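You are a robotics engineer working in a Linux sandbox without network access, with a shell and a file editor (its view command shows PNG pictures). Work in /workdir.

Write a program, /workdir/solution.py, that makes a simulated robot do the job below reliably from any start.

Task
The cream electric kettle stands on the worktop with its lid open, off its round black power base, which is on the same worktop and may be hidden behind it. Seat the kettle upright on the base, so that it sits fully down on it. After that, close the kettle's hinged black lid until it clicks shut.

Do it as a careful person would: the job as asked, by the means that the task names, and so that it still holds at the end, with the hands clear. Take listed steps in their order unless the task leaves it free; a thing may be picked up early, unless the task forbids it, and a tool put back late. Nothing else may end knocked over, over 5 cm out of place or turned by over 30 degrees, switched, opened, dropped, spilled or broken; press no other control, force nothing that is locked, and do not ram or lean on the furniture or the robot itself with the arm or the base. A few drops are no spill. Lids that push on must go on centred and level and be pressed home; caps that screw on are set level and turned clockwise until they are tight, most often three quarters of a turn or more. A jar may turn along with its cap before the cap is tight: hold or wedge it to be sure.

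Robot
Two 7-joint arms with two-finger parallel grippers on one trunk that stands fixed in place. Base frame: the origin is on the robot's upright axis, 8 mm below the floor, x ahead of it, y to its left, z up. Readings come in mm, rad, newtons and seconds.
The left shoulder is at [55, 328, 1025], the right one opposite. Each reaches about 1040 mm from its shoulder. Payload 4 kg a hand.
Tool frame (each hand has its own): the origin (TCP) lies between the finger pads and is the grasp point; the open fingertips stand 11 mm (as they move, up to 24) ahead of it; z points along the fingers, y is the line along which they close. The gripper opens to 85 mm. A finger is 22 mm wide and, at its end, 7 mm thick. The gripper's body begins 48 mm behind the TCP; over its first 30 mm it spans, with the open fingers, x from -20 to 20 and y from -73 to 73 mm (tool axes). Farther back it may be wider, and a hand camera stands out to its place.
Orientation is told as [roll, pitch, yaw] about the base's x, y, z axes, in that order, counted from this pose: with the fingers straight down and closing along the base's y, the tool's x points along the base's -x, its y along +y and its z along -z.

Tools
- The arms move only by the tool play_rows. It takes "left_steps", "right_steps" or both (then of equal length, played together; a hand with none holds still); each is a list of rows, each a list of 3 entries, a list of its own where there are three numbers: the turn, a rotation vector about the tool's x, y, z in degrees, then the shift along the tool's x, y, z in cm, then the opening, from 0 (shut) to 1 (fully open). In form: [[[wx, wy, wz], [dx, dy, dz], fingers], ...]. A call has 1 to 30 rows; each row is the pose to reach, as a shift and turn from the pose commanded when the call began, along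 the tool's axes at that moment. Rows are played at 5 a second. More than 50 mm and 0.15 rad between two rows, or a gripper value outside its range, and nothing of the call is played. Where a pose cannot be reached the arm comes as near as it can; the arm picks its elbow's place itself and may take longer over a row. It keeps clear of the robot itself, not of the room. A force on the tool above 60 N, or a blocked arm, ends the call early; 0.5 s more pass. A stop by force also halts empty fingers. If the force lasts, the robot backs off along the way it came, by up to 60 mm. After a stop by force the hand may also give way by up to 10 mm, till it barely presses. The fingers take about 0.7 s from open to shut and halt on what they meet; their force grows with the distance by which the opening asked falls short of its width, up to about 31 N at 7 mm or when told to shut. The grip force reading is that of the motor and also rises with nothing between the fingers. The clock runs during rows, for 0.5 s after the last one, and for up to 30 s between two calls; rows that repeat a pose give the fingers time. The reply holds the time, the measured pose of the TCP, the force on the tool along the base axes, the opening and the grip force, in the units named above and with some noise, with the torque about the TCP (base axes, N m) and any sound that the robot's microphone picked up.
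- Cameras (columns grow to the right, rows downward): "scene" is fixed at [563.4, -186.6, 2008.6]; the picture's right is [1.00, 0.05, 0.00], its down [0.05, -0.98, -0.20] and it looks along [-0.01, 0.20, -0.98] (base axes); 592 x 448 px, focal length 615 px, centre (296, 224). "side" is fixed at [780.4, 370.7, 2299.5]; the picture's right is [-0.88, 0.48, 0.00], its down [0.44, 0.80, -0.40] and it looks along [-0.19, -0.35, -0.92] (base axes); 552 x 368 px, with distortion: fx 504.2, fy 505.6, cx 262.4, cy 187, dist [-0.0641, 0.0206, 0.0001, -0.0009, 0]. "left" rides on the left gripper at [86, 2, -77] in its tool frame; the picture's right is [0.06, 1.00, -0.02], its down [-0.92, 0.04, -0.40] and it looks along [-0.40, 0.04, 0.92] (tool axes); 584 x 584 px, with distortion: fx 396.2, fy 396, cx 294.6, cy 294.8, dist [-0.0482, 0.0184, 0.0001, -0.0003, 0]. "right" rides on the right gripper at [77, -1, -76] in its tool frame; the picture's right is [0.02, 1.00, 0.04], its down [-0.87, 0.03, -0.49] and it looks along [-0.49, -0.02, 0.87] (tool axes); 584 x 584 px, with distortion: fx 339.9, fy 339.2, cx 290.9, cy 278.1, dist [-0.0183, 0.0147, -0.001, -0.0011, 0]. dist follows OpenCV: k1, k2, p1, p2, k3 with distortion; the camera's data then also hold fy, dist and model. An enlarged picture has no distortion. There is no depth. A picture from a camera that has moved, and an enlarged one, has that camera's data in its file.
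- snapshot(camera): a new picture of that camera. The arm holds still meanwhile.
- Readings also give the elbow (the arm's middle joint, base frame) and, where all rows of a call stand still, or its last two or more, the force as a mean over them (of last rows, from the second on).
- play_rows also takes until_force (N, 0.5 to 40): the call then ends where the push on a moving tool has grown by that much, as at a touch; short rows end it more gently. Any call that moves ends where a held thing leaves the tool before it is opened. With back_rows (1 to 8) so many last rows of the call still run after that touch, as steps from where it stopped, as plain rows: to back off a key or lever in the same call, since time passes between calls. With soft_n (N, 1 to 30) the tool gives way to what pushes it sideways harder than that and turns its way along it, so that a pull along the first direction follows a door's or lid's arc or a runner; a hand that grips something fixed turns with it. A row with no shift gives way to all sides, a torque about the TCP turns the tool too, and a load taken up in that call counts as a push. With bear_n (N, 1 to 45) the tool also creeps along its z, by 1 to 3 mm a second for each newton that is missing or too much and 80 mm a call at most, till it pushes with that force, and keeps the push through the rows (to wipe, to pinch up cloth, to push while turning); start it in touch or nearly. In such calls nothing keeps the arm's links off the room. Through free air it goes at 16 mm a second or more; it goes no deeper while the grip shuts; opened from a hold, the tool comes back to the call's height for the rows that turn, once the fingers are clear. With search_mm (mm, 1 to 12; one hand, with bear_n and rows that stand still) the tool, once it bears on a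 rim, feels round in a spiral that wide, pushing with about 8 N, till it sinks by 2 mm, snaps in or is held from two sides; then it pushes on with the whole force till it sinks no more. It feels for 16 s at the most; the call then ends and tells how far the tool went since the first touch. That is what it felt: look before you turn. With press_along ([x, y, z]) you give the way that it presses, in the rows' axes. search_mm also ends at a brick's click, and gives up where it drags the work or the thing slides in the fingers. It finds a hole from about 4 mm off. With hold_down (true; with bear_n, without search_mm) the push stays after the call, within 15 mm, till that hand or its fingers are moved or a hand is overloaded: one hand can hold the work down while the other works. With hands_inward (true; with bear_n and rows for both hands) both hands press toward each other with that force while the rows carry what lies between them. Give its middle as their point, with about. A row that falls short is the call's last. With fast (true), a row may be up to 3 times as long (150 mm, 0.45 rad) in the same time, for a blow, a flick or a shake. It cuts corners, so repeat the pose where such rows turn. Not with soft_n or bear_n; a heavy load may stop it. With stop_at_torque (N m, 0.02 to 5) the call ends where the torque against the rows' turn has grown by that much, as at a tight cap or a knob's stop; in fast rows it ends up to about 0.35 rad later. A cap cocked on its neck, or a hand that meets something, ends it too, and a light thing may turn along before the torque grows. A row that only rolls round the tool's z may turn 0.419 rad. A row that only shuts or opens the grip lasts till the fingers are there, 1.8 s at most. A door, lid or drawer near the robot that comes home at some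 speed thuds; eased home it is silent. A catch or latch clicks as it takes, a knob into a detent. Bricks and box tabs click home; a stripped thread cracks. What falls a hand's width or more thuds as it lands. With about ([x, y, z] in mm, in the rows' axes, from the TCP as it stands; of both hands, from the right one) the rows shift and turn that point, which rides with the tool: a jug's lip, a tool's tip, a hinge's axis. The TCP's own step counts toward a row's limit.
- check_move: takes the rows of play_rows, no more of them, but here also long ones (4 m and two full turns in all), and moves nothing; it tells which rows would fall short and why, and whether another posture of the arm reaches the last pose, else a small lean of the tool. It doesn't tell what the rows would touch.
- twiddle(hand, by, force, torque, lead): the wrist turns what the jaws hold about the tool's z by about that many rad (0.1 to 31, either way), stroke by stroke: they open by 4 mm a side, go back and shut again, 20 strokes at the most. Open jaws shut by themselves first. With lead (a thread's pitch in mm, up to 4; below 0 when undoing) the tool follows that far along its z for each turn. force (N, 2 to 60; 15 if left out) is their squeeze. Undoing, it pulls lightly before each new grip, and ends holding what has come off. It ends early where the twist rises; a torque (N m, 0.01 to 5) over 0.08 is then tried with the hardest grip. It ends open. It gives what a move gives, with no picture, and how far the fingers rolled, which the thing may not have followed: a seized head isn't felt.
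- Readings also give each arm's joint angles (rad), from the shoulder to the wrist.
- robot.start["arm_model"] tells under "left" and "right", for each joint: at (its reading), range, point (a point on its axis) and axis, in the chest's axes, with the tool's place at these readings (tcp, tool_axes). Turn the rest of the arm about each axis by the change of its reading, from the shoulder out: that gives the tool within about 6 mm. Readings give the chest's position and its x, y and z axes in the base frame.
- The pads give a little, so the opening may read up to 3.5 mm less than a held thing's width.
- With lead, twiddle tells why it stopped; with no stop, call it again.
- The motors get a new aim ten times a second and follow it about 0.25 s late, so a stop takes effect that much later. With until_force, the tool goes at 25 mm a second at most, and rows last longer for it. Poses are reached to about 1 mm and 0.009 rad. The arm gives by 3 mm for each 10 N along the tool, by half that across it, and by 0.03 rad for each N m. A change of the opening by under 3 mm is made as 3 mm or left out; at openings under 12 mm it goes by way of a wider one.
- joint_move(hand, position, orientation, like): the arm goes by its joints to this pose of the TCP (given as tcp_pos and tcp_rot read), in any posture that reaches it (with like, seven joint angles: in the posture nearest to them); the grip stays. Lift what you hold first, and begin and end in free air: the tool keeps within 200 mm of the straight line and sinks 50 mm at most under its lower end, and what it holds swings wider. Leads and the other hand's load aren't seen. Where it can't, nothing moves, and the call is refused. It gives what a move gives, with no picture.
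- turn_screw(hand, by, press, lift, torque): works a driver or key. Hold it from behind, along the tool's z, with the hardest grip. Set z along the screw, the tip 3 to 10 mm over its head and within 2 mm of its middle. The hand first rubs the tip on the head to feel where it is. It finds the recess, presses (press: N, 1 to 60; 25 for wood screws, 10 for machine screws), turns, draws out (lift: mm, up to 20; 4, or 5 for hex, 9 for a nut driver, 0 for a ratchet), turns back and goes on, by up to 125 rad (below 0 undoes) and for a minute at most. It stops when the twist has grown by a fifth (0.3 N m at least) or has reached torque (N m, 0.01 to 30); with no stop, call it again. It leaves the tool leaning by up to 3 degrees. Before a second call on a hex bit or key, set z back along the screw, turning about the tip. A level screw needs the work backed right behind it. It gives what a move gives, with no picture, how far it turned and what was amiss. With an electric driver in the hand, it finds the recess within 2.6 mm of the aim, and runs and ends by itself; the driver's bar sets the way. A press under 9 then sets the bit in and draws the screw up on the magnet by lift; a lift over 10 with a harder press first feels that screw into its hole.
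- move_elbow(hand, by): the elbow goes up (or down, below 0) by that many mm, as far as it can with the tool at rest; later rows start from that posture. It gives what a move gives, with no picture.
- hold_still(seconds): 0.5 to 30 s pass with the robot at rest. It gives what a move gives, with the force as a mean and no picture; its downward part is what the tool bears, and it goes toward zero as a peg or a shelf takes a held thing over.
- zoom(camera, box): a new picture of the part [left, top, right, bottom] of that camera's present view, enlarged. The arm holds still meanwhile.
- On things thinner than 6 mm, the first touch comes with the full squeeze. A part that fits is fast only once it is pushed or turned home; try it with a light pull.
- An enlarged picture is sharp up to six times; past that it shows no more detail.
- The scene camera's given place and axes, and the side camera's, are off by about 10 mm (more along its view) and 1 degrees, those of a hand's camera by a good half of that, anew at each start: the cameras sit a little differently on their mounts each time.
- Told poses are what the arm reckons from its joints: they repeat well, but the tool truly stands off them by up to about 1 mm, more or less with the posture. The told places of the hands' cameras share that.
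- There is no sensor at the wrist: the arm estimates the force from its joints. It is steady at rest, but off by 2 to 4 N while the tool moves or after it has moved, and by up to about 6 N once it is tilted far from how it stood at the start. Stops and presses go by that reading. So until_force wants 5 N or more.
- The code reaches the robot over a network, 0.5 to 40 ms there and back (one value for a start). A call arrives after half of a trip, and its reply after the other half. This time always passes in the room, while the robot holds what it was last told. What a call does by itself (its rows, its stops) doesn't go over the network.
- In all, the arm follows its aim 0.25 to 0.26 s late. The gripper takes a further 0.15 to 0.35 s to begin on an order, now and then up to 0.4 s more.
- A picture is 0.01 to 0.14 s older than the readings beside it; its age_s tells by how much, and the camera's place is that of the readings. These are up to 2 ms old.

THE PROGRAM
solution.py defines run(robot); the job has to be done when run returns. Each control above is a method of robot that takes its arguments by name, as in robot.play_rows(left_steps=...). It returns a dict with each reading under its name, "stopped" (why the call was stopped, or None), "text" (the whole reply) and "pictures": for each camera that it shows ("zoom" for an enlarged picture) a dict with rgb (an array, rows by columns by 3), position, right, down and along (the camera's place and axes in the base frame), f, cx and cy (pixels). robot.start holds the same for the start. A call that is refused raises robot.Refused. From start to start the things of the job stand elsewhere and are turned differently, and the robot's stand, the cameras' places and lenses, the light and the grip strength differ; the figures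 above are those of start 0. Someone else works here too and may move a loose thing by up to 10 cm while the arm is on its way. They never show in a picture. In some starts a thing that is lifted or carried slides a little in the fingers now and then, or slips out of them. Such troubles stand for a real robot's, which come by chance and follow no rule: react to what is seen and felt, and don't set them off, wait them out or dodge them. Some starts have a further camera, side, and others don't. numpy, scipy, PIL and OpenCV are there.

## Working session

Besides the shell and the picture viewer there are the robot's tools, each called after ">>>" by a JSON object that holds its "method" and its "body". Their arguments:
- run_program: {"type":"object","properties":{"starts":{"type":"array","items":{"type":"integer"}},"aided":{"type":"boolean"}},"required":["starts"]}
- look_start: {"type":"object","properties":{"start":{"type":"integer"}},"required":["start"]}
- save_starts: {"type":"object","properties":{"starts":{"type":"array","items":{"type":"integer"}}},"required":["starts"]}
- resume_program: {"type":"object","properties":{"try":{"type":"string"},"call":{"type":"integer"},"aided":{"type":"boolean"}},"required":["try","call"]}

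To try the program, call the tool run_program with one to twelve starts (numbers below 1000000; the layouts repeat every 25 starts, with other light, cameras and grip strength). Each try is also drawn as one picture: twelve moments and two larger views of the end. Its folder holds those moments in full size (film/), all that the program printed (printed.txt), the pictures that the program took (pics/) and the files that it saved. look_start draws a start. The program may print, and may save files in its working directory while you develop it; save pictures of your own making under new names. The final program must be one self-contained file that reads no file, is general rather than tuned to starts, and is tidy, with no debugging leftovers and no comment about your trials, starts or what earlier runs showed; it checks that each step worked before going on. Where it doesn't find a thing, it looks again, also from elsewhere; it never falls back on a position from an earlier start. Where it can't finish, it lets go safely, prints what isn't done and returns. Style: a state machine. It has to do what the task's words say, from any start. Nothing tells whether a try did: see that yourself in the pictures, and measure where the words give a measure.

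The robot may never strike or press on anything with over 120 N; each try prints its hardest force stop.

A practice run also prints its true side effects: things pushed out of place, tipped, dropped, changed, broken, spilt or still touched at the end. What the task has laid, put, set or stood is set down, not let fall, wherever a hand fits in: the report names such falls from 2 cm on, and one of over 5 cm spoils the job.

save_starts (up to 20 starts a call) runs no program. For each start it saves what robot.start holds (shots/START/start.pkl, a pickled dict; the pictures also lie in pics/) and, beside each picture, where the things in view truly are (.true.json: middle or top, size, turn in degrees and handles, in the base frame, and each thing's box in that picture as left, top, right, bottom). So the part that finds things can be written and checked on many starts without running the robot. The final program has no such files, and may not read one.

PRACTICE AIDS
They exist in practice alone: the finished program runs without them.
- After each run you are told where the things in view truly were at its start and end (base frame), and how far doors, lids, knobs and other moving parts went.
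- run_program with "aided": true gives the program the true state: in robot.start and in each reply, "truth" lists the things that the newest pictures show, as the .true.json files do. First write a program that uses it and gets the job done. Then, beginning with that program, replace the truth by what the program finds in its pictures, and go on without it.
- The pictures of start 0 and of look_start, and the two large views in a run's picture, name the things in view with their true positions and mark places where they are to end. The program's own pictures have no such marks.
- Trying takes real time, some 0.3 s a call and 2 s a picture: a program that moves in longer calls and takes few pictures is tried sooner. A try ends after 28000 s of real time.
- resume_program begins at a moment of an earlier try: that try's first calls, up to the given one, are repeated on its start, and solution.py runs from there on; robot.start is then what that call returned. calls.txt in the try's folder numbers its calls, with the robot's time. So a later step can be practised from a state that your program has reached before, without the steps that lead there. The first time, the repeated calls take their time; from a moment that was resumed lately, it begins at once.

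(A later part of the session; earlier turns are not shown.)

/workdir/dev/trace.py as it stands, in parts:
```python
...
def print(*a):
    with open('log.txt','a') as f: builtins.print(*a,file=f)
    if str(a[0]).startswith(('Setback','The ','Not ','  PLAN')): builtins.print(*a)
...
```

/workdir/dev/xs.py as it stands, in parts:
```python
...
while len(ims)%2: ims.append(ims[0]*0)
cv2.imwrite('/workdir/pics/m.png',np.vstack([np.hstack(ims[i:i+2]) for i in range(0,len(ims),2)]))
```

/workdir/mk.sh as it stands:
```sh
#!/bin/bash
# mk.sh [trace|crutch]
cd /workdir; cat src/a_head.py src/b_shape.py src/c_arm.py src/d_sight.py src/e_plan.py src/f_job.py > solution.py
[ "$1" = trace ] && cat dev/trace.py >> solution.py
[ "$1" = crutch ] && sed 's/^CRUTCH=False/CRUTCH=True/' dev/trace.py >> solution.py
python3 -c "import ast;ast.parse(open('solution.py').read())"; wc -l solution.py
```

View /workdir/runs/037_start102/film.png

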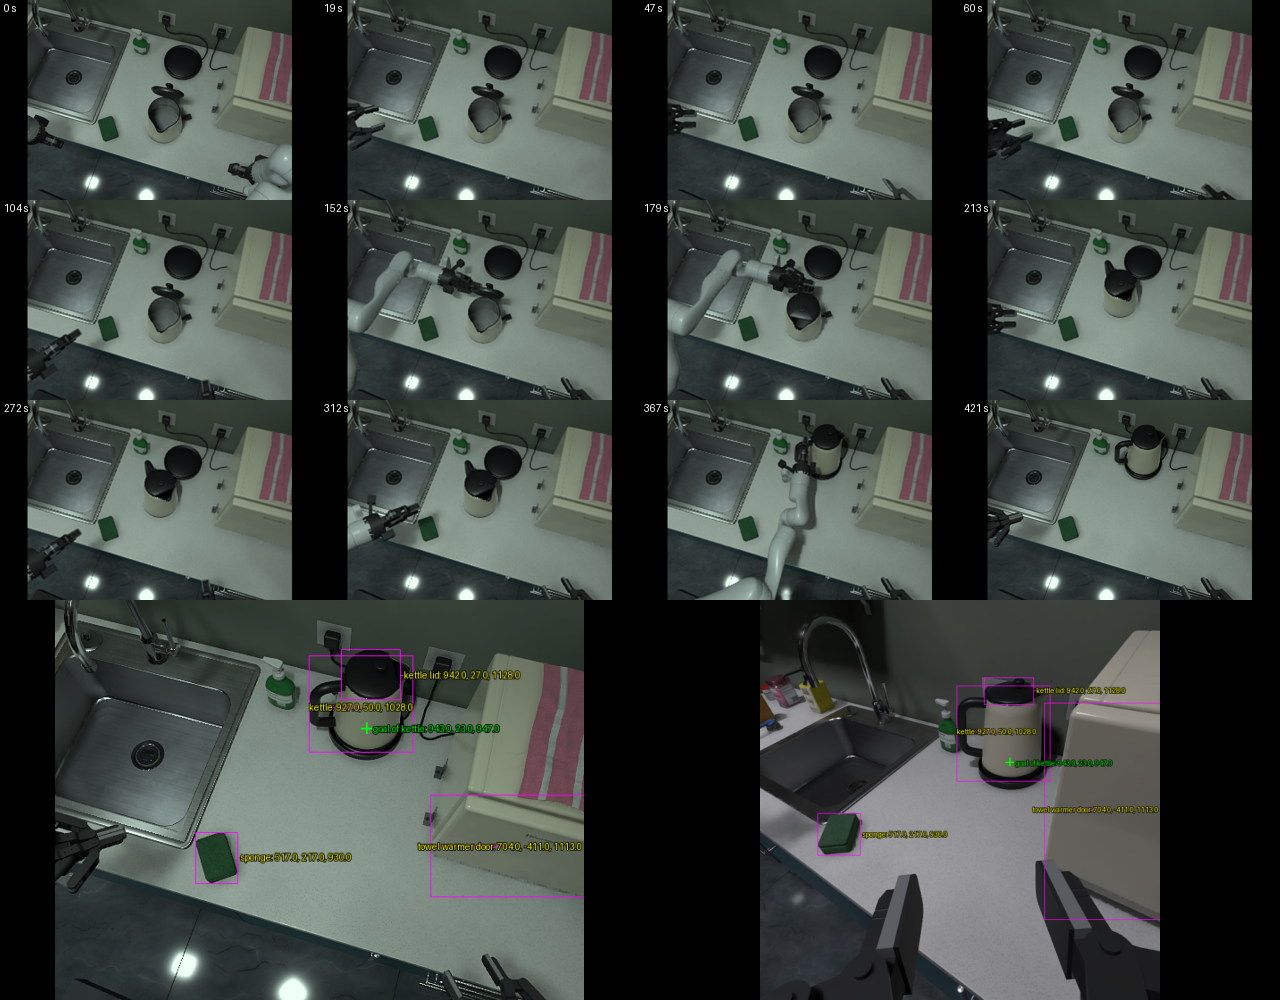

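>>> {"method": "run_program", "body": {"starts": [112,113,114,115,116,117,118,119,120,121,122,123]}}

```text
start 112: the program ran to its end; ended at 240 s after 165 calls; force stops 0; side effects: none; picture: runs/038_start112/film.png
truly, at the start (base frame, mm): kettle middle [625.0, 57.0, 1000.0], turned 165.0 degrees; kettle base top [914.0, 51.0, 919.0], turned 56.0 degrees; kettle lid middle [604.0, 62.0, 1159.0], turned to 82.0 degrees (shut 0.0, open 82.0); sponge middle [548.0, 289.0, 919.0]; towel warmer door middle [702.0, -372.0, 1102.0], turned to 0.0 degrees (shut 0.0, open 110.0); kettle switch middle [627.0, 157.0, 925.0], turned to -0.0 degrees (shut 0.0, open 14.0)
truly, at the end (base frame, mm): kettle middle [883.0, 49.0, 1016.0], turned -174.0 degrees; kettle base top [914.0, 51.0, 919.0], turned 56.0 degrees; kettle lid middle [911.0, 51.0, 1117.0], turned to -0.0 degrees (shut 0.0, open 82.0); towel warmer door middle [702.0, -372.0, 1102.0], turned to 0.0 degrees (shut 0.0, open 110.0); sponge middle [548.0, 289.0, 919.0]; dish cloth middle [859.0, -369.0, 1243.0], its own corners [[723.0, -235.0, 1244.0], [724.0, -496.0, 1244.0], [987.0, -498.0, 1244.0], [986.0, -238.0, 1245.0]], 100% lying open
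truly, parts that move: kettle lid turns from 0 (shut) to 82 (open) degrees: 82 at the start, -0 to 82 on the way, -0 at the end; towel warmer door turns from 0 (shut) to 110 (open) degrees: 0 at the start, 0 to 0 on the way, 0 at the end; kettle switch turns from 0 (shut) to 14 (open) degrees: -0 at the start, -0 to -0 on the way, 0 at the end; soap dispenser pump slides from 0 (shut) to 13 (open) mm: -0 at the start, -0 to -0 on the way, -0 at the end
The kettle is seated on its base.
The lid is shut.

start 113: the program ran to its end; ended at 264 s after 195 calls; force stops 0; side effects: none; picture: runs/038_start113/film.png
truly, at the start (base frame, mm): kettle middle [651.0, 84.0, 1017.0], turned 1.0 degrees; kettle base top [891.0, 67.0, 936.0], turned -172.0 degrees; kettle lid middle [673.0, 85.0, 1176.0], turned to 82.0 degrees (shut 0.0, open 82.0); sponge middle [523.0, 265.0, 936.0]; towel warmer door middle [694.0, -361.0, 1118.0], turned to 0.0 degrees (shut 0.0, open 110.0); towel warmer switch middle [701.0, -510.0, 953.0], turned to -7.0 degrees (shut -7.0, open 7.0)
truly, at the end (base frame, mm): kettle middle [886.0, 102.0, 1033.0], turned 104.0 degrees; kettle base top [891.0, 74.0, 936.0], turned -178.0 degrees; kettle lid middle [893.0, 74.0, 1134.0], turned to -0.0 degrees (shut 0.0, open 82.0); towel warmer door middle [694.0, -361.0, 1118.0], turned to 0.0 degrees (shut 0.0, open 110.0); sponge middle [523.0, 265.0, 936.0]; dish cloth middle [850.0, -354.0, 1260.0], its own corners [[710.0, -224.0, 1261.0], [719.0, -484.0, 1261.0], [981.0, -479.0, 1260.0], [973.0, -219.0, 1262.0]], 100% lying open
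truly, parts that move: kettle lid turns from 0 (shut) to 82 (open) degrees: 82 at the start, -0 to 82 on the way, -0 at the end; towel warmer door turns from 0 (shut) to 110 (open) degrees: 0 at the start, 0 to 0 on the way, 0 at the end; towel warmer switch turns from -7 (shut) to 7 (open) degrees: -7 at the start, -7 to -7 on the way, -7 at the end; tap spout turns from 0 (shut) to 60 (open) degrees: 0 at the start, 0 to 0 on the way, 0 at the end; kettle switch turns from 0 (shut) to 14 (open) degrees: -0 at the start, -0 to -0 on the way, 0 at the end; soap dispenser pump slides from 0 (shut) to 13 (open) mm: -0 at the start, -0 to -0 on the way, -0 at the end; tap lever turns from 0 (shut) to 40 (open) degrees: 0 at the start, 0 to 0 on the way, 0 at the end
The kettle is seated on its base.
The lid is shut.

start 114: the program ran to its end; ended at 333 s after 199 calls; force stops 0; side effects: none; picture: runs/038_start114/film.png
truly, at the start (base frame, mm): kettle middle [630.0, -50.0, 999.0], turned 2.0 degrees; kettle base top [942.0, -93.0, 918.0], turned 76.0 degrees; kettle lid middle [652.0, -49.0, 1157.0], turned to 82.0 degrees (shut 0.0, open 82.0); towel warmer door middle [629.0, -465.0, 1100.0], turned to 0.0 degrees (shut 0.0, open 110.0); sponge middle [538.0, 133.0, 917.0]; kettle switch middle [658.0, -146.0, 923.0], turned to -0.0 degrees (shut 0.0, open 14.0); towel warmer switch middle [615.0, -614.0, 935.0], turned to -7.0 degrees (shut -7.0, open 7.0)
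truly, at the end (base frame, mm): kettle middle [922.0, -71.0, 1015.0], turned 133.0 degrees; kettle lid middle [941.0, -92.0, 1116.0], turned to -0.0 degrees (shut 0.0, open 82.0); towel warmer door middle [629.0, -465.0, 1100.0], turned to 0.0 degrees (shut 0.0, open 110.0); sponge middle [538.0, 133.0, 917.0]; dish cloth middle [785.0, -481.0, 1242.0], its own corners [[666.0, -332.0, 1242.0], [636.0, -591.0, 1243.0], [897.0, -624.0, 1242.0], [927.0, -365.0, 1244.0]], 100% lying open
truly, parts that move: kettle lid turns from 0 (shut) to 82 (open) degrees: 82 at the start, -0 to 82 on the way, -0 at the end; towel warmer door turns from 0 (shut) to 110 (open) degrees: 0 at the start, 0 to 0 on the way, 0 at the end; kettle switch turns from 0 (shut) to 14 (open) degrees: -0 at the start, -0 to -0 on the way, 0 at the end; towel warmer switch turns from -7 (shut) to 7 (open) degrees: -7 at the start, -7 to -7 on the way, -7 at the end; top right counter drawer slides from 0 (shut) to 475 (open) mm: 0 at the start, 0 to 0 on the way, 0 at the end; soap dispenser pump slides from 0 (shut) to 12 (open) mm: -0 at the start, -0 to -0 on the way, -0 at the end
The kettle is seated on its base.
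The lid is shut.

start 115: the program ran to its end; ended at 417 s after 215 calls; force stops 0; side effects: none; picture: runs/038_start115/film.png
truly, at the start (base frame, mm): kettle middle [684.0, 9.0, 1003.0], turned 13.0 degrees; kettle base top [896.0, -47.0, 922.0], turned 179.0 degrees; kettle lid middle [705.0, 14.0, 1162.0], turned to 82.0 degrees (shut 0.0, open 82.0); towel warmer door middle [685.0, -426.0, 1104.0], turned to 0.0 degrees (shut 0.0, open 110.0); sponge middle [652.0, 196.0, 922.0]
truly, at the end (base frame, mm): kettle middle [650.0, 28.0, 1003.0], turned 124.0 degrees; kettle base top [882.0, -20.0, 922.0], turned 167.0 degrees; kettle lid middle [638.0, 46.0, 1162.0], turned to 81.8 degrees (shut 0.0, open 82.0); towel warmer door middle [685.0, -426.0, 1104.0], turned to 0.0 degrees (shut 0.0, open 110.0); sponge middle [652.0, 196.0, 922.0]; dish cloth middle [841.0, -436.0, 1246.0], its own corners [[717.0, -291.0, 1247.0], [697.0, -551.0, 1247.0], [958.0, -575.0, 1246.0], [979.0, -315.0, 1248.0]], 100% lying open
truly, parts that move: kettle lid turns from 0 (shut) to 82 (open) degrees: 82 at the start, 81.8 to 82 on the way, 81.8 at the end; towel warmer door turns from 0 (shut) to 110 (open) degrees: 0 at the start, 0 to 0 on the way, 0 at the end; kettle switch turns from 0 (shut) to 14 (open) degrees: -0 at the start, -0 to -0 on the way, 0 at the end; soap dispenser pump slides from 0 (shut) to 12 (open) mm: -0 at the start, -0 to -0 on the way, -0 at the end
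Setback in clear_cord: the cord lies across the seat and does not give way
Not done: the kettle is not seated on its base.
Not done: the lid has not clicked shut.

start 116: the program ran to its end; ended at 331 s after 230 calls; force stops 0; side effects: none; picture: runs/038_start116/film.png
truly, at the start (base frame, mm): kettle middle [632.0, -90.0, 998.0], turned 8.0 degrees; kettle base top [956.0, -119.0, 917.0], turned 16.0 degrees; kettle lid middle [654.0, -87.0, 1156.0], turned to 82.0 degrees (shut 0.0, open 82.0); towel warmer door middle [628.0, -500.0, 1099.0], turned to 0.0 degrees (shut 0.0, open 110.0); sponge middle [548.0, 161.0, 916.0]; kettle switch middle [669.0, -183.0, 922.0], turned to -0.0 degrees (shut 0.0, open 14.0); towel warmer switch middle [612.0, -649.0, 934.0], turned to -7.0 degrees (shut -7.0, open 7.0)
truly, at the end (base frame, mm): kettle middle [935.0, -95.0, 1014.0], turned 132.0 degrees; kettle base top [956.0, -119.0, 917.0], turned 16.0 degrees; kettle lid middle [954.0, -116.0, 1115.0], turned to -0.0 degrees (shut 0.0, open 82.0); towel warmer door middle [628.0, -500.0, 1099.0], turned to 0.0 degrees (shut 0.0, open 110.0); sponge middle [548.0, 161.0, 916.0]; dish cloth middle [783.0, -518.0, 1241.0], its own corners [[665.0, -368.0, 1241.0], [633.0, -626.0, 1242.0], [894.0, -661.0, 1241.0], [926.0, -403.0, 1243.0]], 100% lying open
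truly, parts that move: kettle lid turns from 0 (shut) to 82 (open) degrees: 82 at the start, -0 to 82 on the way, -0 at the end; towel warmer door turns from 0 (shut) to 110 (open) degrees: 0 at the start, 0 to 0 on the way, 0 at the end; kettle switch turns from 0 (shut) to 14 (open) degrees: -0 at the start, -0 to -0 on the way, 0 at the end; towel warmer switch turns from -7 (shut) to 7 (open) degrees: -7 at the start, -7 to -7 on the way, -7 at the end; top right counter drawer slides from 0 (shut) to 475 (open) mm: 0 at the start, 0 to 0 on the way, 0 at the end; soap dispenser pump slides from 0 (shut) to 14 (open) mm: -0 at the start, -0 to -0 on the way, -0 at the end
The kettle is seated on its base.
The lid is shut.

start 117: the program ran to its end; ended at 261 s after 184 calls; force stops 0; side effects: none; picture: runs/038_start117/film.png
truly, at the start (base frame, mm): kettle middle [648.0, 74.0, 1008.0], turned 25.0 degrees; kettle base top [900.0, 84.0, 926.0], turned 165.0 degrees; kettle lid middle [667.0, 84.0, 1166.0], turned to 82.0 degrees (shut 0.0, open 82.0); towel warmer door middle [733.0, -350.0, 1109.0], turned to 0.0 degrees (shut 0.0, open 110.0); sponge middle [543.0, 294.0, 926.0]; towel warmer switch middle [749.0, -498.0, 944.0], turned to -7.0 degrees (shut -7.0, open 7.0); dish cloth middle [889.0, -334.0, 1250.0], its own corners [[741.0, -213.0, 1251.0], [765.0, -472.0, 1251.0], [1027.0, -451.0, 1251.0], [1003.0, -192.0, 1253.0]], 100% lying open; top right counter drawer middle [754.0, -375.0, 788.0], slid to 0.0 (shut 0.0, open 475.0); kettle switch middle [710.0, -3.0, 932.0], turned to -0.0 degrees (shut 0.0, open 14.0)
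truly, at the end (base frame, mm): kettle middle [889.0, 109.0, 1024.0], turned 130.0 degrees; kettle base top [905.0, 88.0, 926.0], turned 161.0 degrees; kettle lid middle [906.0, 87.0, 1124.0], turned to -0.0 degrees (shut 0.0, open 82.0); towel warmer door middle [733.0, -350.0, 1109.0], turned to 0.0 degrees (shut 0.0, open 110.0); sponge middle [543.0, 294.0, 926.0]
truly, parts that move: kettle lid turns from 0 (shut) to 82 (open) degrees: 82 at the start, -0 to 82 on the way, -0 at the end; towel warmer door turns from 0 (shut) to 110 (open) degrees: 0 at the start, 0 to 0 on the way, 0 at the end; towel warmer switch turns from -7 (shut) to 7 (open) degrees: -7 at the start, -7 to -7 on the way, -7 at the end; top right counter drawer slides from 0 (shut) to 475 (open) mm: 0 at the start, 0 to 0 on the way, 0 at the end; kettle switch turns from 0 (shut) to 14 (open) degrees: -0 at the start, -0 to -0 on the way, -0 at the end; soap dispenser pump slides from 0 (shut) to 13 (open) mm: -0 at the start, -0 to -0 on the way, -0 at the end; tap spout turns from 0 (shut) to 60 (open) degrees: 0 at the start, 0 to 0 on the way, 0 at the end
The kettle is seated on its base.
The lid is shut.

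start 118: the program ran to its end; ended at 238 s after 141 calls; force stops 0; side effects: none; picture: runs/038_start118/film.png
truly, at the start (base frame, mm): kettle middle [658.0, 0.0, 1013.0], turned -3.0 degrees; kettle base top [898.0, -24.0, 931.0], turned 154.0 degrees; kettle lid middle [680.0, 0.0, 1171.0], turned to 82.0 degrees (shut 0.0, open 82.0); towel warmer door middle [672.0, -436.0, 1114.0], turned to 0.0 degrees (shut 0.0, open 110.0); towel warmer switch middle [665.0, -585.0, 949.0], turned to -7.0 degrees (shut -7.0, open 7.0); kettle switch middle [678.0, -97.0, 937.0], turned to -0.0 degrees (shut 0.0, open 14.0); sponge middle [651.0, 209.0, 931.0]; top right counter drawer middle [689.0, -464.0, 793.0], slid to 0.0 (shut 0.0, open 475.0)
truly, at the end (base frame, mm): kettle middle [891.0, 8.0, 1029.0], turned 105.0 degrees; kettle lid middle [898.0, -19.0, 1129.0], turned to -0.0 degrees (shut 0.0, open 82.0); towel warmer door middle [672.0, -436.0, 1114.0], turned to 0.0 degrees (shut 0.0, open 110.0); sponge middle [651.0, 209.0, 931.0]; dish cloth middle [828.0, -443.0, 1255.0], its own corners [[701.0, -301.0, 1256.0], [685.0, -561.0, 1256.0], [948.0, -580.0, 1256.0], [963.0, -320.0, 1258.0]], 100% lying open
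truly, parts that move: kettle lid turns from 0 (shut) to 82 (open) degrees: 82 at the start, -0 to 82 on the way, -0 at the end; towel warmer door turns from 0 (shut) to 110 (open) degrees: 0 at the start, 0 to 0 on the way, 0 at the end; towel warmer switch turns from -7 (shut) to 7 (open) degrees: -7 at the start, -7 to -7 on the way, -7 at the end; kettle switch turns from 0 (shut) to 14 (open) degrees: -0 at the start, -0 to -0 on the way, 0 at the end; top right counter drawer slides from 0 (shut) to 475 (open) mm: 0 at the start, 0 to 0 on the way, 0 at the end; soap dispenser pump slides from 0 (shut) to 14 (open) mm: -0 at the start, -0 to -0 on the way, -0 at the end; tap spout turns from 0 (shut) to 60 (open) degrees: 0 at the start, 0 to 0 on the way, 0 at the end; tap lever turns from 0 (shut) to 40 (open) degrees: 0 at the start, 0 to 0 on the way, 0 at the end
The kettle is seated on its base.
The lid is shut.

start 119: the program ran to its end; ended at 236 s after 157 calls; force stops 0; side effects: none; picture: runs/038_start119/film.png
truly, at the start (base frame, mm): kettle middle [586.0, 73.0, 1000.0], turned 10.0 degrees; kettle base top [831.0, 103.0, 919.0], turned 6.0 degrees; kettle lid middle [607.0, 77.0, 1159.0], turned to 82.0 degrees (shut 0.0, open 82.0); sponge middle [584.0, 294.0, 919.0]; towel warmer door middle [700.0, -321.0, 1102.0], turned to 0.0 degrees (shut 0.0, open 110.0); towel warmer switch middle [716.0, -470.0, 937.0], turned to -7.0 degrees (shut -7.0, open 7.0)
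truly, at the end (base frame, mm): kettle middle [808.0, 124.0, 1016.0], turned 141.0 degrees; kettle base top [831.0, 103.0, 919.0], turned 6.0 degrees; kettle lid middle [829.0, 106.0, 1117.0], turned to -0.0 degrees (shut 0.0, open 82.0); towel warmer door middle [700.0, -321.0, 1102.0], turned to 0.0 degrees (shut 0.0, open 110.0); sponge middle [584.0, 294.0, 919.0]; dish cloth middle [856.0, -306.0, 1243.0], its own corners [[710.0, -184.0, 1244.0], [732.0, -443.0, 1244.0], [994.0, -424.0, 1244.0], [972.0, -165.0, 1245.0]], 100% lying open
truly, parts that move: kettle lid turns from 0 (shut) to 82 (open) degrees: 82 at the start, -0 to 82 on the way, -0 at the end; towel warmer door turns from 0 (shut) to 110 (open) degrees: 0 at the start, 0 to 0 on the way, 0 at the end; towel warmer switch turns from -7 (shut) to 7 (open) degrees: -7 at the start, -7 to -7 on the way, -7 at the end; kettle switch turns from 0 (shut) to 14 (open) degrees: 0 at the start, 0 to 0 on the way, 0 at the end; soap dispenser pump slides from 0 (shut) to 13 (open) mm: -0 at the start, -0 to -0 on the way, -0 at the end
The kettle is seated on its base.
The lid is shut.

start 120: the program ran to its end; ended at 241 s after 158 calls; force stops 0; side effects: none; picture: runs/038_start120/film.png
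truly, at the start (base frame, mm): kettle middle [638.0, 74.0, 1012.0], turned 17.0 degrees; kettle base top [893.0, 82.0, 931.0], turned 19.0 degrees; kettle lid middle [659.0, 80.0, 1171.0], turned to 82.0 degrees (shut 0.0, open 82.0); sponge middle [528.0, 227.0, 931.0]; towel warmer door middle [706.0, -357.0, 1114.0], turned to 0.0 degrees (shut 0.0, open 110.0)
truly, at the end (base frame, mm): kettle middle [877.0, 109.0, 1028.0], turned 123.0 degrees; kettle base top [893.0, 82.0, 931.0], turned 19.0 degrees; kettle lid middle [892.0, 85.0, 1129.0], turned to -0.0 degrees (shut 0.0, open 82.0); towel warmer door middle [706.0, -357.0, 1114.0], turned to 0.0 degrees (shut 0.0, open 110.0); sponge middle [528.0, 227.0, 931.0]; dish cloth middle [862.0, -349.0, 1255.0], its own corners [[722.0, -220.0, 1256.0], [731.0, -480.0, 1256.0], [994.0, -474.0, 1256.0], [985.0, -214.0, 1257.0]], 100% lying open
truly, parts that move: kettle lid turns from 0 (shut) to 82 (open) degrees: 82 at the start, -0 to 82 on the way, -0 at the end; towel warmer door turns from 0 (shut) to 110 (open) degrees: 0 at the start, 0 to 0 on the way, 0 at the end; tap spout turns from 0 (shut) to 60 (open) degrees: 0 at the start, 0 to 0 on the way, 0 at the end; kettle switch turns from 0 (shut) to 14 (open) degrees: -0 at the start, -0 to -0 on the way, 0 at the end; soap dispenser pump slides from 0 (shut) to 13 (open) mm: -0 at the start, -0 to -0 on the way, -0 at the end
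The kettle is seated on its base.
The lid is shut.

start 121: the program ran to its end; ended at 275 s after 154 calls; force stops 0; side effects: none; picture: runs/038_start121/film.png
truly, at the start (base frame, mm): kettle middle [638.0, 29.0, 1013.0], turned 37.0 degrees; kettle base top [868.0, 51.0, 931.0], turned 6.0 degrees; kettle lid middle [655.0, 43.0, 1171.0], turned to 82.0 degrees (shut 0.0, open 82.0); sponge middle [562.0, 230.0, 931.0]; towel warmer door middle [738.0, -373.0, 1114.0], turned to 0.0 degrees (shut 0.0, open 110.0)
truly, at the end (base frame, mm): kettle middle [843.0, 72.0, 1029.0], turned 141.0 degrees; kettle lid middle [865.0, 54.0, 1129.0], turned to -0.0 degrees (shut 0.0, open 82.0); towel warmer door middle [738.0, -373.0, 1114.0], turned to 0.0 degrees (shut 0.0, open 110.0); sponge middle [562.0, 230.0, 931.0]
truly, parts that move: kettle lid turns from 0 (shut) to 82 (open) degrees: 82 at the start, -0 to 82 on the way, -0 at the end; towel warmer door turns from 0 (shut) to 110 (open) degrees: 0 at the start, 0 to 0 on the way, 0 at the end; towel warmer switch turns from -7 (shut) to 7 (open) degrees: -7 at the start, -7 to -7 on the way, -7 at the end; kettle switch turns from 0 (shut) to 14 (open) degrees: -0 at the start, -0 to -0 on the way, 0 at the end; soap dispenser pump slides from 0 (shut) to 14 (open) mm: -0 at the start, -0 to -0 on the way, -0 at the end
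The kettle is seated on its base.
The lid is shut.

start 122: the program ran to its end; ended at 234 s after 158 calls; force stops 0; side effects: none; picture: runs/038_start122/film.png
truly, at the start (base frame, mm): kettle middle [629.0, 78.0, 1012.0], turned 21.0 degrees; kettle base top [903.0, 111.0, 931.0], turned -63.0 degrees; kettle lid middle [649.0, 86.0, 1170.0], turned to 82.0 degrees (shut 0.0, open 82.0); towel warmer door middle [727.0, -329.0, 1113.0], turned to 0.0 degrees (shut 0.0, open 110.0); sponge middle [579.0, 247.0, 930.0]; towel warmer switch middle [740.0, -478.0, 948.0], turned to -7.0 degrees (shut -7.0, open 7.0); dish cloth middle [883.0, -316.0, 1255.0], its own corners [[738.0, -192.0, 1255.0], [757.0, -451.0, 1255.0], [1019.0, -436.0, 1255.0], [1001.0, -177.0, 1257.0]], 100% lying open; top right counter drawer middle [748.0, -355.0, 792.0], slid to 0.0 (shut 0.0, open 475.0); kettle switch middle [686.0, -4.0, 936.0], turned to -0.0 degrees (shut 0.0, open 14.0)
truly, at the end (base frame, mm): kettle middle [887.0, 139.0, 1028.0], turned 124.0 degrees; kettle base top [903.0, 111.0, 931.0], turned -63.0 degrees; kettle lid middle [903.0, 115.0, 1129.0], turned to -0.0 degrees (shut 0.0, open 82.0); towel warmer door middle [727.0, -329.0, 1113.0], turned to 0.0 degrees (shut 0.0, open 110.0); sponge middle [579.0, 247.0, 930.0]
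truly, parts that move: kettle lid turns from 0 (shut) to 82 (open) degrees: 82 at the start, -0 to 82 on the way, -0 at the end; towel warmer door turns from 0 (shut) to 110 (open) degrees: 0 at the start, 0 to 0 on the way, 0 at the end; towel warmer switch turns from -7 (shut) to 7 (open) degrees: -7 at the start, -7 to -7 on the way, -7 at the end; top right counter drawer slides from 0 (shut) to 475 (open) mm: 0 at the start, 0 to 0 on the way, 0 at the end; kettle switch turns from 0 (shut) to 14 (open) degrees: -0 at the start, -0 to -0 on the way, 0 at the end; soap dispenser pump slides from 0 (shut) to 14 (open) mm: -0 at the start, -0 to -0 on the way, -0 at the end; tap spout turns from 0 (shut) to 60 (open) degrees: 0 at the start, 0 to 0 on the way, 0 at the end
The kettle is seated on its base.
The lid is shut.

start 123: the program ran to its end; ended at 237 s after 147 calls; force stops 0; side effects: none; picture: runs/038_start123/film.png
truly, at the start (base frame, mm): kettle middle [581.0, -120.0, 1011.0], turned -145.0 degrees; kettle base top [833.0, -145.0, 929.0], turned -7.0 degrees; kettle lid middle [564.0, -133.0, 1169.0], turned to 82.0 degrees (shut 0.0, open 82.0); towel warmer door middle [613.0, -531.0, 1112.0], turned to 0.0 degrees (shut 0.0, open 110.0); sponge middle [581.0, 118.0, 929.0]; kettle switch middle [506.0, -55.0, 935.0], turned to -0.0 degrees (shut 0.0, open 14.0)
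truly, at the end (base frame, mm): kettle middle [803.0, -158.0, 1027.0], turned -156.0 degrees; kettle base top [833.0, -145.0, 929.0], turned -7.0 degrees; kettle lid middle [829.0, -147.0, 1128.0], turned to -0.0 degrees (shut 0.0, open 82.0); towel warmer door middle [613.0, -531.0, 1112.0], turned to 0.0 degrees (shut 0.0, open 110.0); sponge middle [581.0, 118.0, 929.0]; dish cloth middle [769.0, -550.0, 1254.0], its own corners [[652.0, -399.0, 1254.0], [618.0, -657.0, 1254.0], [878.0, -695.0, 1254.0], [912.0, -437.0, 1256.0]], 100% lying open
truly, parts that move: kettle lid turns from 0 (shut) to 82 (open) degrees: 82 at the start, -0 to 82 on the way, -0 at the end; towel warmer door turns from 0 (shut) to 110 (open) degrees: 0 at the start, 0 to 0 on the way, 0 at the end; kettle switch turns from 0 (shut) to 14 (open) degrees: -0 at the start, -0 to -0 on the way, 0 at the end; soap dispenser pump slides from 0 (shut) to 13 (open) mm: -0 at the start, -0 to -0 on the way, -0 at the end
The kettle is seated on its base.
The lid is shut.
```

```bash
cd /workdir && cp solution.py dev/solution_038.py; grep -n -i "click\|thud" runs/037_start102/calls.txt | head; sed -n 40,130p runs/037_start102/calls.txt | grep -v zoom | cut -c1-150; ./mk.sh trace
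```

```text
40 123.3 s joint_move
41 126.0 s joint_move
42 128.4 s joint_move
43 143.0 s joint_move
44 145.2 s joint_move
49 148.7 s joint_move
54 152.4 s play_rows
59 155.7 s play_rows
64 158.4 s play_rows
65 160.1 s play_rows
66 161.7 s play_rows
67 163.8 s play_rows
72 166.6 s play_rows
77 169.1 s play_rows
86 179.2 s play_rows
91 183.3 s play_rows
96 188.1 s play_rows
97 189.6 s play_rows
98 192.5 s play_rows
99 194.1 s play_rows
100 198.9 s play_rows
105 202.2 s joint_move
106 203.9 s joint_move
107 205.4 s joint_move
112 209.0 s joint_move
113 211.2 s joint_move
114 213.4 s joint_move
115 215.7 s joint_move
116 217.9 s joint_move
117 220.1 s joint_move
122 223.7 s joint_move
123 226.2 s joint_move
124 228.9 s joint_move
125 231.9 s joint_move
126 246.8 s joint_move
127 249.2 s joint_move
128 251.7 s joint_move
129 254.4 s joint_move
130 257.4 s joint_move
1348 solution.py
```

>>> {"method": "run_program", "body": {"starts": [102], "aided": true}}

```text
start 102: the program ran to its end; ended at 255 s after 170 calls; force stops 0; side effects: none; picture: runs/039_start102/film.png
truly, at the start (base frame, mm): kettle middle [649.0, 4.0, 1012.0], turned 9.0 degrees; kettle base top [943.0, 23.0, 930.0], turned -59.0 degrees; kettle lid middle [671.0, 7.0, 1170.0], turned to 82.0 degrees (shut 0.0, open 82.0); towel warmer door middle [704.0, -411.0, 1113.0], turned to 0.0 degrees (shut 0.0, open 110.0); sponge middle [517.0, 217.0, 930.0]; towel warmer switch middle [716.0, -560.0, 948.0], turned to -7.0 degrees (shut -7.0, open 7.0); kettle switch middle [687.0, -88.0, 936.0], turned to -0.0 degrees (shut 0.0, open 14.0); dish cloth middle [860.0, -399.0, 1254.0], its own corners [[716.0, -274.0, 1255.0], [733.0, -534.0, 1255.0], [995.0, -520.0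, 1255.0], [978.0, -261.0, 1257.0]], 100% lying open; top right counter drawer middle [724.0, -437.0, 792.0], slid to 0.0 (shut 0.0, open 475.0)
truly, at the end (base frame, mm): kettle middle [930.0, 51.0, 1028.0], turned 114.0 degrees; kettle base top [943.0, 23.0, 930.0], turned -59.0 degrees; kettle lid middle [941.0, 26.0, 1128.0], turned to -0.0 degrees (shut 0.0, open 82.0); towel warmer door middle [704.0, -411.0, 1113.0], turned to 0.0 degrees (shut 0.0, open 110.0); sponge middle [517.0, 217.0, 930.0]
truly, parts that move: kettle lid turns from 0 (shut) to 82 (open) degrees: 82 at the start, -0 to 82 on the way, -0 at the end; towel warmer door turns from 0 (shut) to 110 (open) degrees: 0 at the start, 0 to 0 on the way, 0 at the end; towel warmer switch turns from -7 (shut) to 7 (open) degrees: -7 at the start, -7 to -7 on the way, -7 at the end; kettle switch turns from 0 (shut) to 14 (open) degrees: -0 at the start, -0 to -0 on the way, 0 at the end; top right counter drawer slides from 0 (shut) to 475 (open) mm: 0 at the start, 0 to 0 on the way, 0 at the end; tap spout turns from 0 (shut) to 60 (open) degrees: 0 at the start, 0 to 0 on the way, 0 at the end; soap dispenser pump slides from 0 (shut) to 12 (open) mm: -0 at the start, -0 to -0 on the way, -0 at the end; tap lever turns from 0 (shut) to 40 (open) degrees: 0 at the start, 0 to 0 on the way, 0 at the end
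  PLAN cord 20 51 0.22
  PLAN 28.0 left offset 82 from [617.7  -0.5 912.8] 9 to [942.9  24.  929. ] 114 swing 45 1.8s
The kettle is seated on its base.
The lid is shut.
```

```bash
cd /workdir && ls runs/037_start102/pics | grep png | sed -n 30,70p | tr '\n' ' '; sed -n 60,100p runs/037_start102/calls.txt | tr '\n' ';'; echo; awk '/^GRASP/{f=1} f' runs/039_start102/log.txt | sed 's/\[(.*)\] //' | cut -c1-200 | head -24
```

```text
075_zoom.png 076_zoom.png 077_zoom.png 083_zoom.png 084_zoom.png 085_zoom.png 086_zoom.png 088_zoom.png 089_zoom.png 090_zoom.png 091_zoom.png 093_zoom.png 094_zoom.png 095_zoom.png 096_zoom.png 097_zoom.png 099_zoom.png 100_zoom.png 101_zoom.png 103_zoom.png 104_zoom.png 105_zoom.png 107_zoom.png 109_zoom.png 110_zoom.png 111_zoom.png 112_zoom.png 119_zoom.png 120_zoom.png 121_zoom.png 122_zoom.png 127_zoom.png 128_zoom.png 129_zoom.png 130_zoom.png 138_zoom.png 139_zoom.png 140_zoom.png 141_zoom.png 155_zoom.png 156_zoom.png 60 155.7 s zoom;61 155.7 s zoom;62 155.8 s zoom;63 155.9 s zoom;64 158.4 s play_rows;65 160.1 s play_rows;66 161.7 s play_rows;67 163.8 s play_rows;68 163.8 s zoom;69 163.8 s zoom;70 163.9 s zoom;71 164.0 s zoom;72 166.6 s play_rows;73 166.6 s zoom;74 166.7 s zoom;75 166.8 s zoom;76 166.8 s zoom;77 169.1 s play_rows;78 169.2 s zoom;79 169.2 s zoom;80 169.3 s zoom;81 169.3 s zoom;82 170.4 s zoom;83 170.5 s zoom;84 170.5 s zoom;85 170.6 s zoom;86 179.2 s play_rows;87 179.3 s zoom;88 179.3 s zoom;89 179.4 s zoom;90 179.5 s zoom;91 183.3 s play_rows;92 183.3 s zoom;93 183.4 s zoom;94 183.5 s zoom;95 183.6 s zoom;96 188.1 s play_rows;97 189.6 s play_rows;98 192.5 s play_rows;99 194.1 s play_rows;100 198.9 s play_rows;
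GRASP
    play left 149.5 [703.3, 62.6, 1092.6] F [0.1, 2.6, 2.6] w 50.4 0.1 [-0.1  1.  -0.   1.   1.6 -1.6 -2.7]    
  look 5 True x1 0.7s ERR base [-0.4  1.  -0.1] ket [-0.1  0.4 -1.1] yaw -0.3 lean 0.0/0 lid 81.6/82.0 byaw -149.0 [943.  23.] off [-324.9  -24.5    0. ]
    play left 152.7 [703.4, 17.7, 1092.4] F [0.1, 3.7, 2.3] w 50.4 0.1 [-0.   1.  -0.   1.   1.6 -1.5 -2.6]    
  look 6 True x1 0.6s ERR base [-0.4  0.9 -0.1] ket [-0.1  0.4 -1.1] yaw -0.3 lean 0.0/0 lid 81.7/82.0 byaw -149.0 [943.  23.] off [-324.8  -24.5    0. ]
    play left 155.4 [703.4, 17.9, 1092.4] F [0.1, 3.8, 2.3] w 39.2 0.1 [-0.   1.  -0.   1.   1.6 -1.5 -2.6]    
    play left 157.1 [703.6, 17.7, 1092.5] F [-0.4, 4.1, 1.4] w 39.2 0.1 [-0.   1.  -0.   1.   1.6 -1.5 -2.8]    
    play left 158.7 [703.9, 17.8, 1092.8] F [1.1, 2.8, 2.4] w 29.3 35.9 [-0.   1.  -0.   1.   1.6 -1.5 -2.8]    
LIFT
    play left 160.1 [703.7, 17.6, 1103.4] F [0.3, 2.1, -8.7] w 27.6 35.4 [-0.   1.  -0.   1.   1.6 -1.5 -2.8]    
  look 7 True x1 0.6s ERR base [-0.4  1.  -0.1] ket [-7.4 -0.3  2. ] yaw 0.4 lean 4.3/5 lid 82.1/82.0 byaw -149.0 [943.  23.] off [-339.2  -25.7   18.1]
    play left 162.4 [690.9, 16.7, 1105.4] F [-1.9, 3.7, -6.7] w 27.2 35.4 [-0.   1.  -0.   1.1  1.6 -1.5 -2.7]    
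  look 8 True x1 0.6s ERR base [-0.5  1.  -0.1] ket [-2.3  0.8  0.3] yaw 0.1 lean 1.3/1 lid 81.7/82.0 byaw -149.0 [943.  23.] off [-343.   -25.5   14.4]
CARRY
    play left 164.9 [686.4, 15.3, 1129.5] F [-0.9, 2.2, -7.5] w 26.7 35.3 [-0.   1.  -0.   1.1  1.6 -1.5 -2.7]    
  look 9 True x1 0.6s ERR base [-0.5  0.9 -0. ] ket [ 2.4  1.5 -1.8] yaw 0.5 lean 1.7/2 lid 81.6/81.9 byaw -149.0 [943.  23.] off [-344.3  -24.9   34.2]
CARRY
    play left 168.3 [750.6, 86.1, 1129.6] F [-0.5, -0.2, -4.9] w 26.7 35.5 [-0.   0.7 -0.   1.6  1.1 -1.1 -2.4]    
  look 10 True x1 0.6s ERR base [-0.3  0.9 -0. ] ket [-1.3  2.2 -0.8] yaw 0.3 lean 0.7/0 lid 81.7/81.8 byaw -149.0 [943.  23.] off [-259.    -4.2   37.2]
CARRY
    play left 172.5 [785.4, 130.0, 1128.8] F [0.1, 0.2, -5.5] w 26.7 36.0 [ 0.3  0.6  0.1  1.8  0.1 -0.9 -1.8]    
  look 11 True x1 0.6s ERR base [-0.2  0.8 -0. ] ket [ 0.4 -0.2  0.9] yaw 0.6 lean 0.4/0 lid 81.5/81.8 byaw -149.0 [943.  23.] off [-171.    12.2   36.9]
CARRY
    play left 175.7 [815.3, 136.8, 1130.3] F [-1.7, 0.6, -6.0] w 26.7 35.7 [ 0.7  0.8  0.3  1.5 -1.1 -0.9 -1.1]    
```

```bash
cd /workdir && python3 - <<'E'
import cv2,numpy as np
ims=[]
for n in (88,89,90,91,93,94,95,96,103,104,105,107,109,110,111,112):
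    im=cv2.imread('runs/037_start102/pics/%03d_zoom.png'%n); s=340/max(im.shape[:2]); im=cv2.resize(im,None,fx=s,fy=s,interpolation=cv2.INTER_AREA)
    im=np.uint8(255*(im/255.)**0.6); o=np.zeros((340,340,3),np.uint8); o[:im.shape[0],:im.shape[1]]=im; cv2.putText(o,str(n),(4,16),0,0.5,(0,255,255),1); ims.append(o)
cv2.imwrite('pics/m.png',np.vstack([np.hstack(ims[i:i+4]) for i in range(0,len(ims),4)]))
E
```

```text
(no output)
```

View /workdir/pics/m.png

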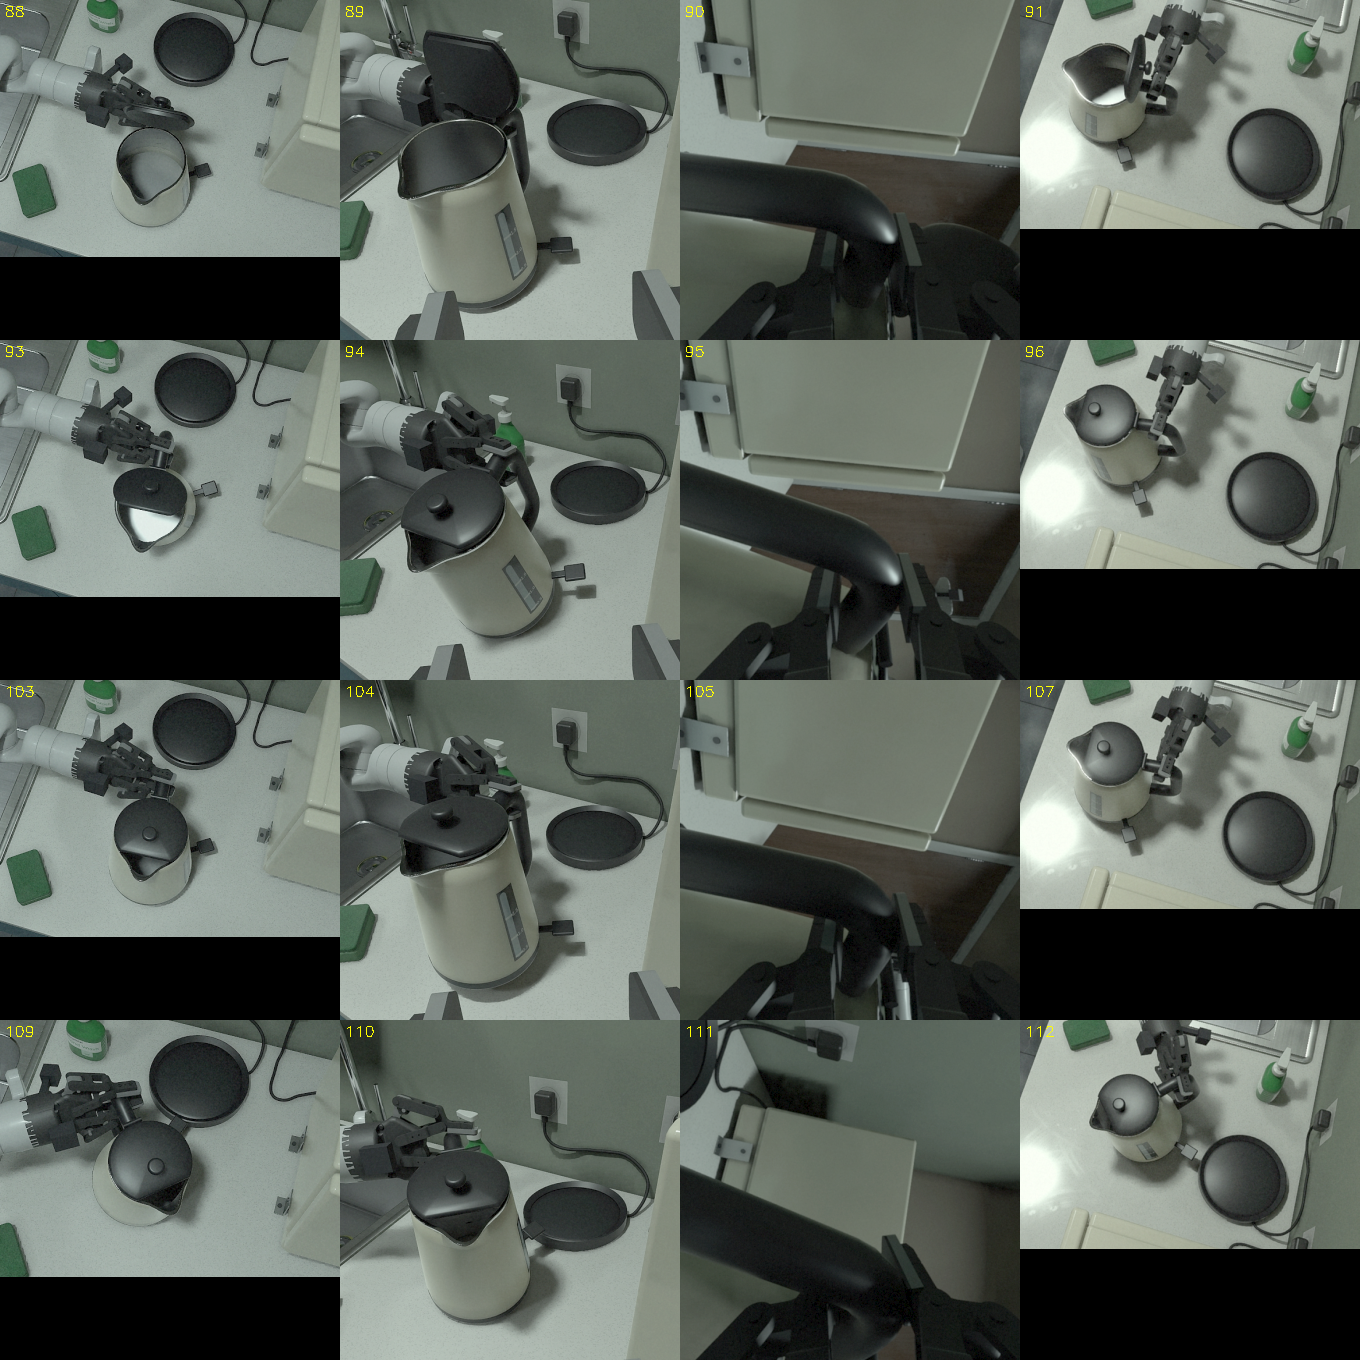

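```bash
cd /workdir && cat > solution.py <<'E'
def run(robot):
    print('heard', robot.start.get('heard'))
    for i in range(3):
        r=robot.hold_still(seconds=1.0); print('heard', r.get('heard'))
        r=robot.snapshot(camera='scene')
        print([(x['name'],x.get('now'),x.get('tilt')) for x in r['truth'] if x['name'] in ('kettle','kettle lid')])
E
```

```text
(no output)
```

>>> {"method": "resume_program", "body": {"try": "037_start102", "call": 77, "aided": true}}

```text
start 102: the program ran to its end; ended at 174 s after 6 calls; force stops 0; side effects: kettle is still touched; picture: runs/040_start102/film.png
truly, at the start (base frame, mm): kettle middle [649.0, 4.0, 1012.0], turned 9.0 degrees; kettle base top [943.0, 23.0, 930.0], turned -59.0 degrees; kettle lid middle [671.0, 7.0, 1170.0], turned to 82.0 degrees (shut 0.0, open 82.0); towel warmer door middle [704.0, -411.0, 1113.0], turned to 0.0 degrees (shut 0.0, open 110.0); sponge middle [517.0, 217.0, 930.0]; towel warmer switch middle [716.0, -560.0, 948.0], turned to -7.0 degrees (shut -7.0, open 7.0); kettle switch middle [687.0, -88.0, 936.0], turned to -0.0 degrees (shut 0.0, open 14.0); dish cloth middle [860.0, -399.0, 1254.0], its own corners [[716.0, -274.0, 1255.0], [733.0, -534.0, 1255.0], [995.0, -520.0, 1255.0], [978.0, -261.0, 1257.0]], 100% lying open; top right counter drawer middle [724.0, -437.0, 792.0], slid to 0.0 (shut 0.0, open 475.0)
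truly, at the end (base frame, mm): kettle middle [637.0, 6.0, 1043.0], turned 8.0 degrees; kettle base top [943.0, 23.0, 930.0], turned -59.0 degrees; kettle lid middle [598.0, 1.0, 1143.0], turned to 2.9 degrees (shut 0.0, open 82.0); kettle switch middle [682.0, -85.0, 970.0], turned to -0.0 degrees (shut 0.0, open 14.0); kettle base middle [943.0, 23.0, 925.0], turned -149.0 degrees; sponge middle [517.0, 217.0, 930.0]; soap dispenser pump middle [939.0, 248.0, 1061.0], slid to -0.0 (shut 0.0, open 12.0); towel warmer door middle [704.0, -411.0, 1113.0], turned to 0.0 degrees (shut 0.0, open 110.0); soap dispenser middle [939.0, 238.0, 977.0], turned -93.0 degrees; kettle base plug middle [1050.0, 149.0, 1064.0], turned -85.0 degrees; kettle base cord middle [1040.0, 23.0, 973.0]; towel warmer plug middle [1070.0, -100.0, 1064.0], turned -85.0 degrees; towel warmer cord middle [1017.0, -130.0, 942.0]; dish cloth middle [860.0, -399.0, 1254.0], its own corners [[716.0, -274.0, 1255.0], [733.0, -534.0, 1255.0], [995.0, -520.0, 1255.0], [978.0, -261.0, 1257.0]], 100% lying open
truly, parts that move: kettle lid turns from 0 (shut) to 82 (open) degrees: 82 at the start, 2.9 to 82 on the way, 2.9 at the end; towel warmer door turns from 0 (shut) to 110 (open) degrees: 0 at the start, 0 to 0 on the way, 0 at the end; towel warmer switch turns from -7 (shut) to 7 (open) degrees: -7 at the start, -7 to -7 on the way, -7 at the end; kettle switch turns from 0 (shut) to 14 (open) degrees: -0 at the start, -0 to -0 on the way, -0 at the end; top right counter drawer slides from 0 (shut) to 475 (open) mm: 0 at the start, 0 to 0 on the way, 0 at the end; tap spout turns from 0 (shut) to 60 (open) degrees: 0 at the start, 0 to 0 on the way, 0 at the end; soap dispenser pump slides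 from 0 (shut) to 12 (open) mm: -0 at the start, -0 to -0 on the way, -0 at the end
heard None
heard None
[('kettle', None, 6), ('kettle lid', 2.9, None)]
heard None
[('kettle', None, 6), ('kettle lid', 2.9, None)]
heard None
[('kettle', None, 6), ('kettle lid', 2.9, None)]
```

```bash
cd /workdir && ./mk.sh; grep -v zoom runs/037_start102/calls.txt | tail -32 | tr '\n' ';'
```

```text
1280 solution.py
164 333.2 s play_rows;169 335.9 s play_rows;174 339.3 s play_rows;179 343.4 s play_rows;184 348.1 s play_rows;189 350.6 s joint_move;190 352.0 s joint_move;191 353.3 s joint_move;192 355.8 s play_rows;197 357.9 s play_rows;202 361.0 s play_rows;207 364.5 s play_rows;208 365.6 s play_rows;209 367.2 s play_rows;210 372.0 s play_rows;215 374.4 s joint_move;216 375.9 s joint_move;217 377.2 s joint_move;218 378.7 s joint_move;219 380.7 s play_rows;220 383.2 s joint_move;225 386.9 s joint_move;230 390.8 s joint_move;235 393.9 s joint_move;240 398.0 s play_rows;241 401.0 s play_rows;242 403.9 s play_rows;243 405.4 s play_rows;248 409.5 s joint_move;249 414.3 s joint_move;250 418.0 s joint_move;251 420.9 s joint_move;
```

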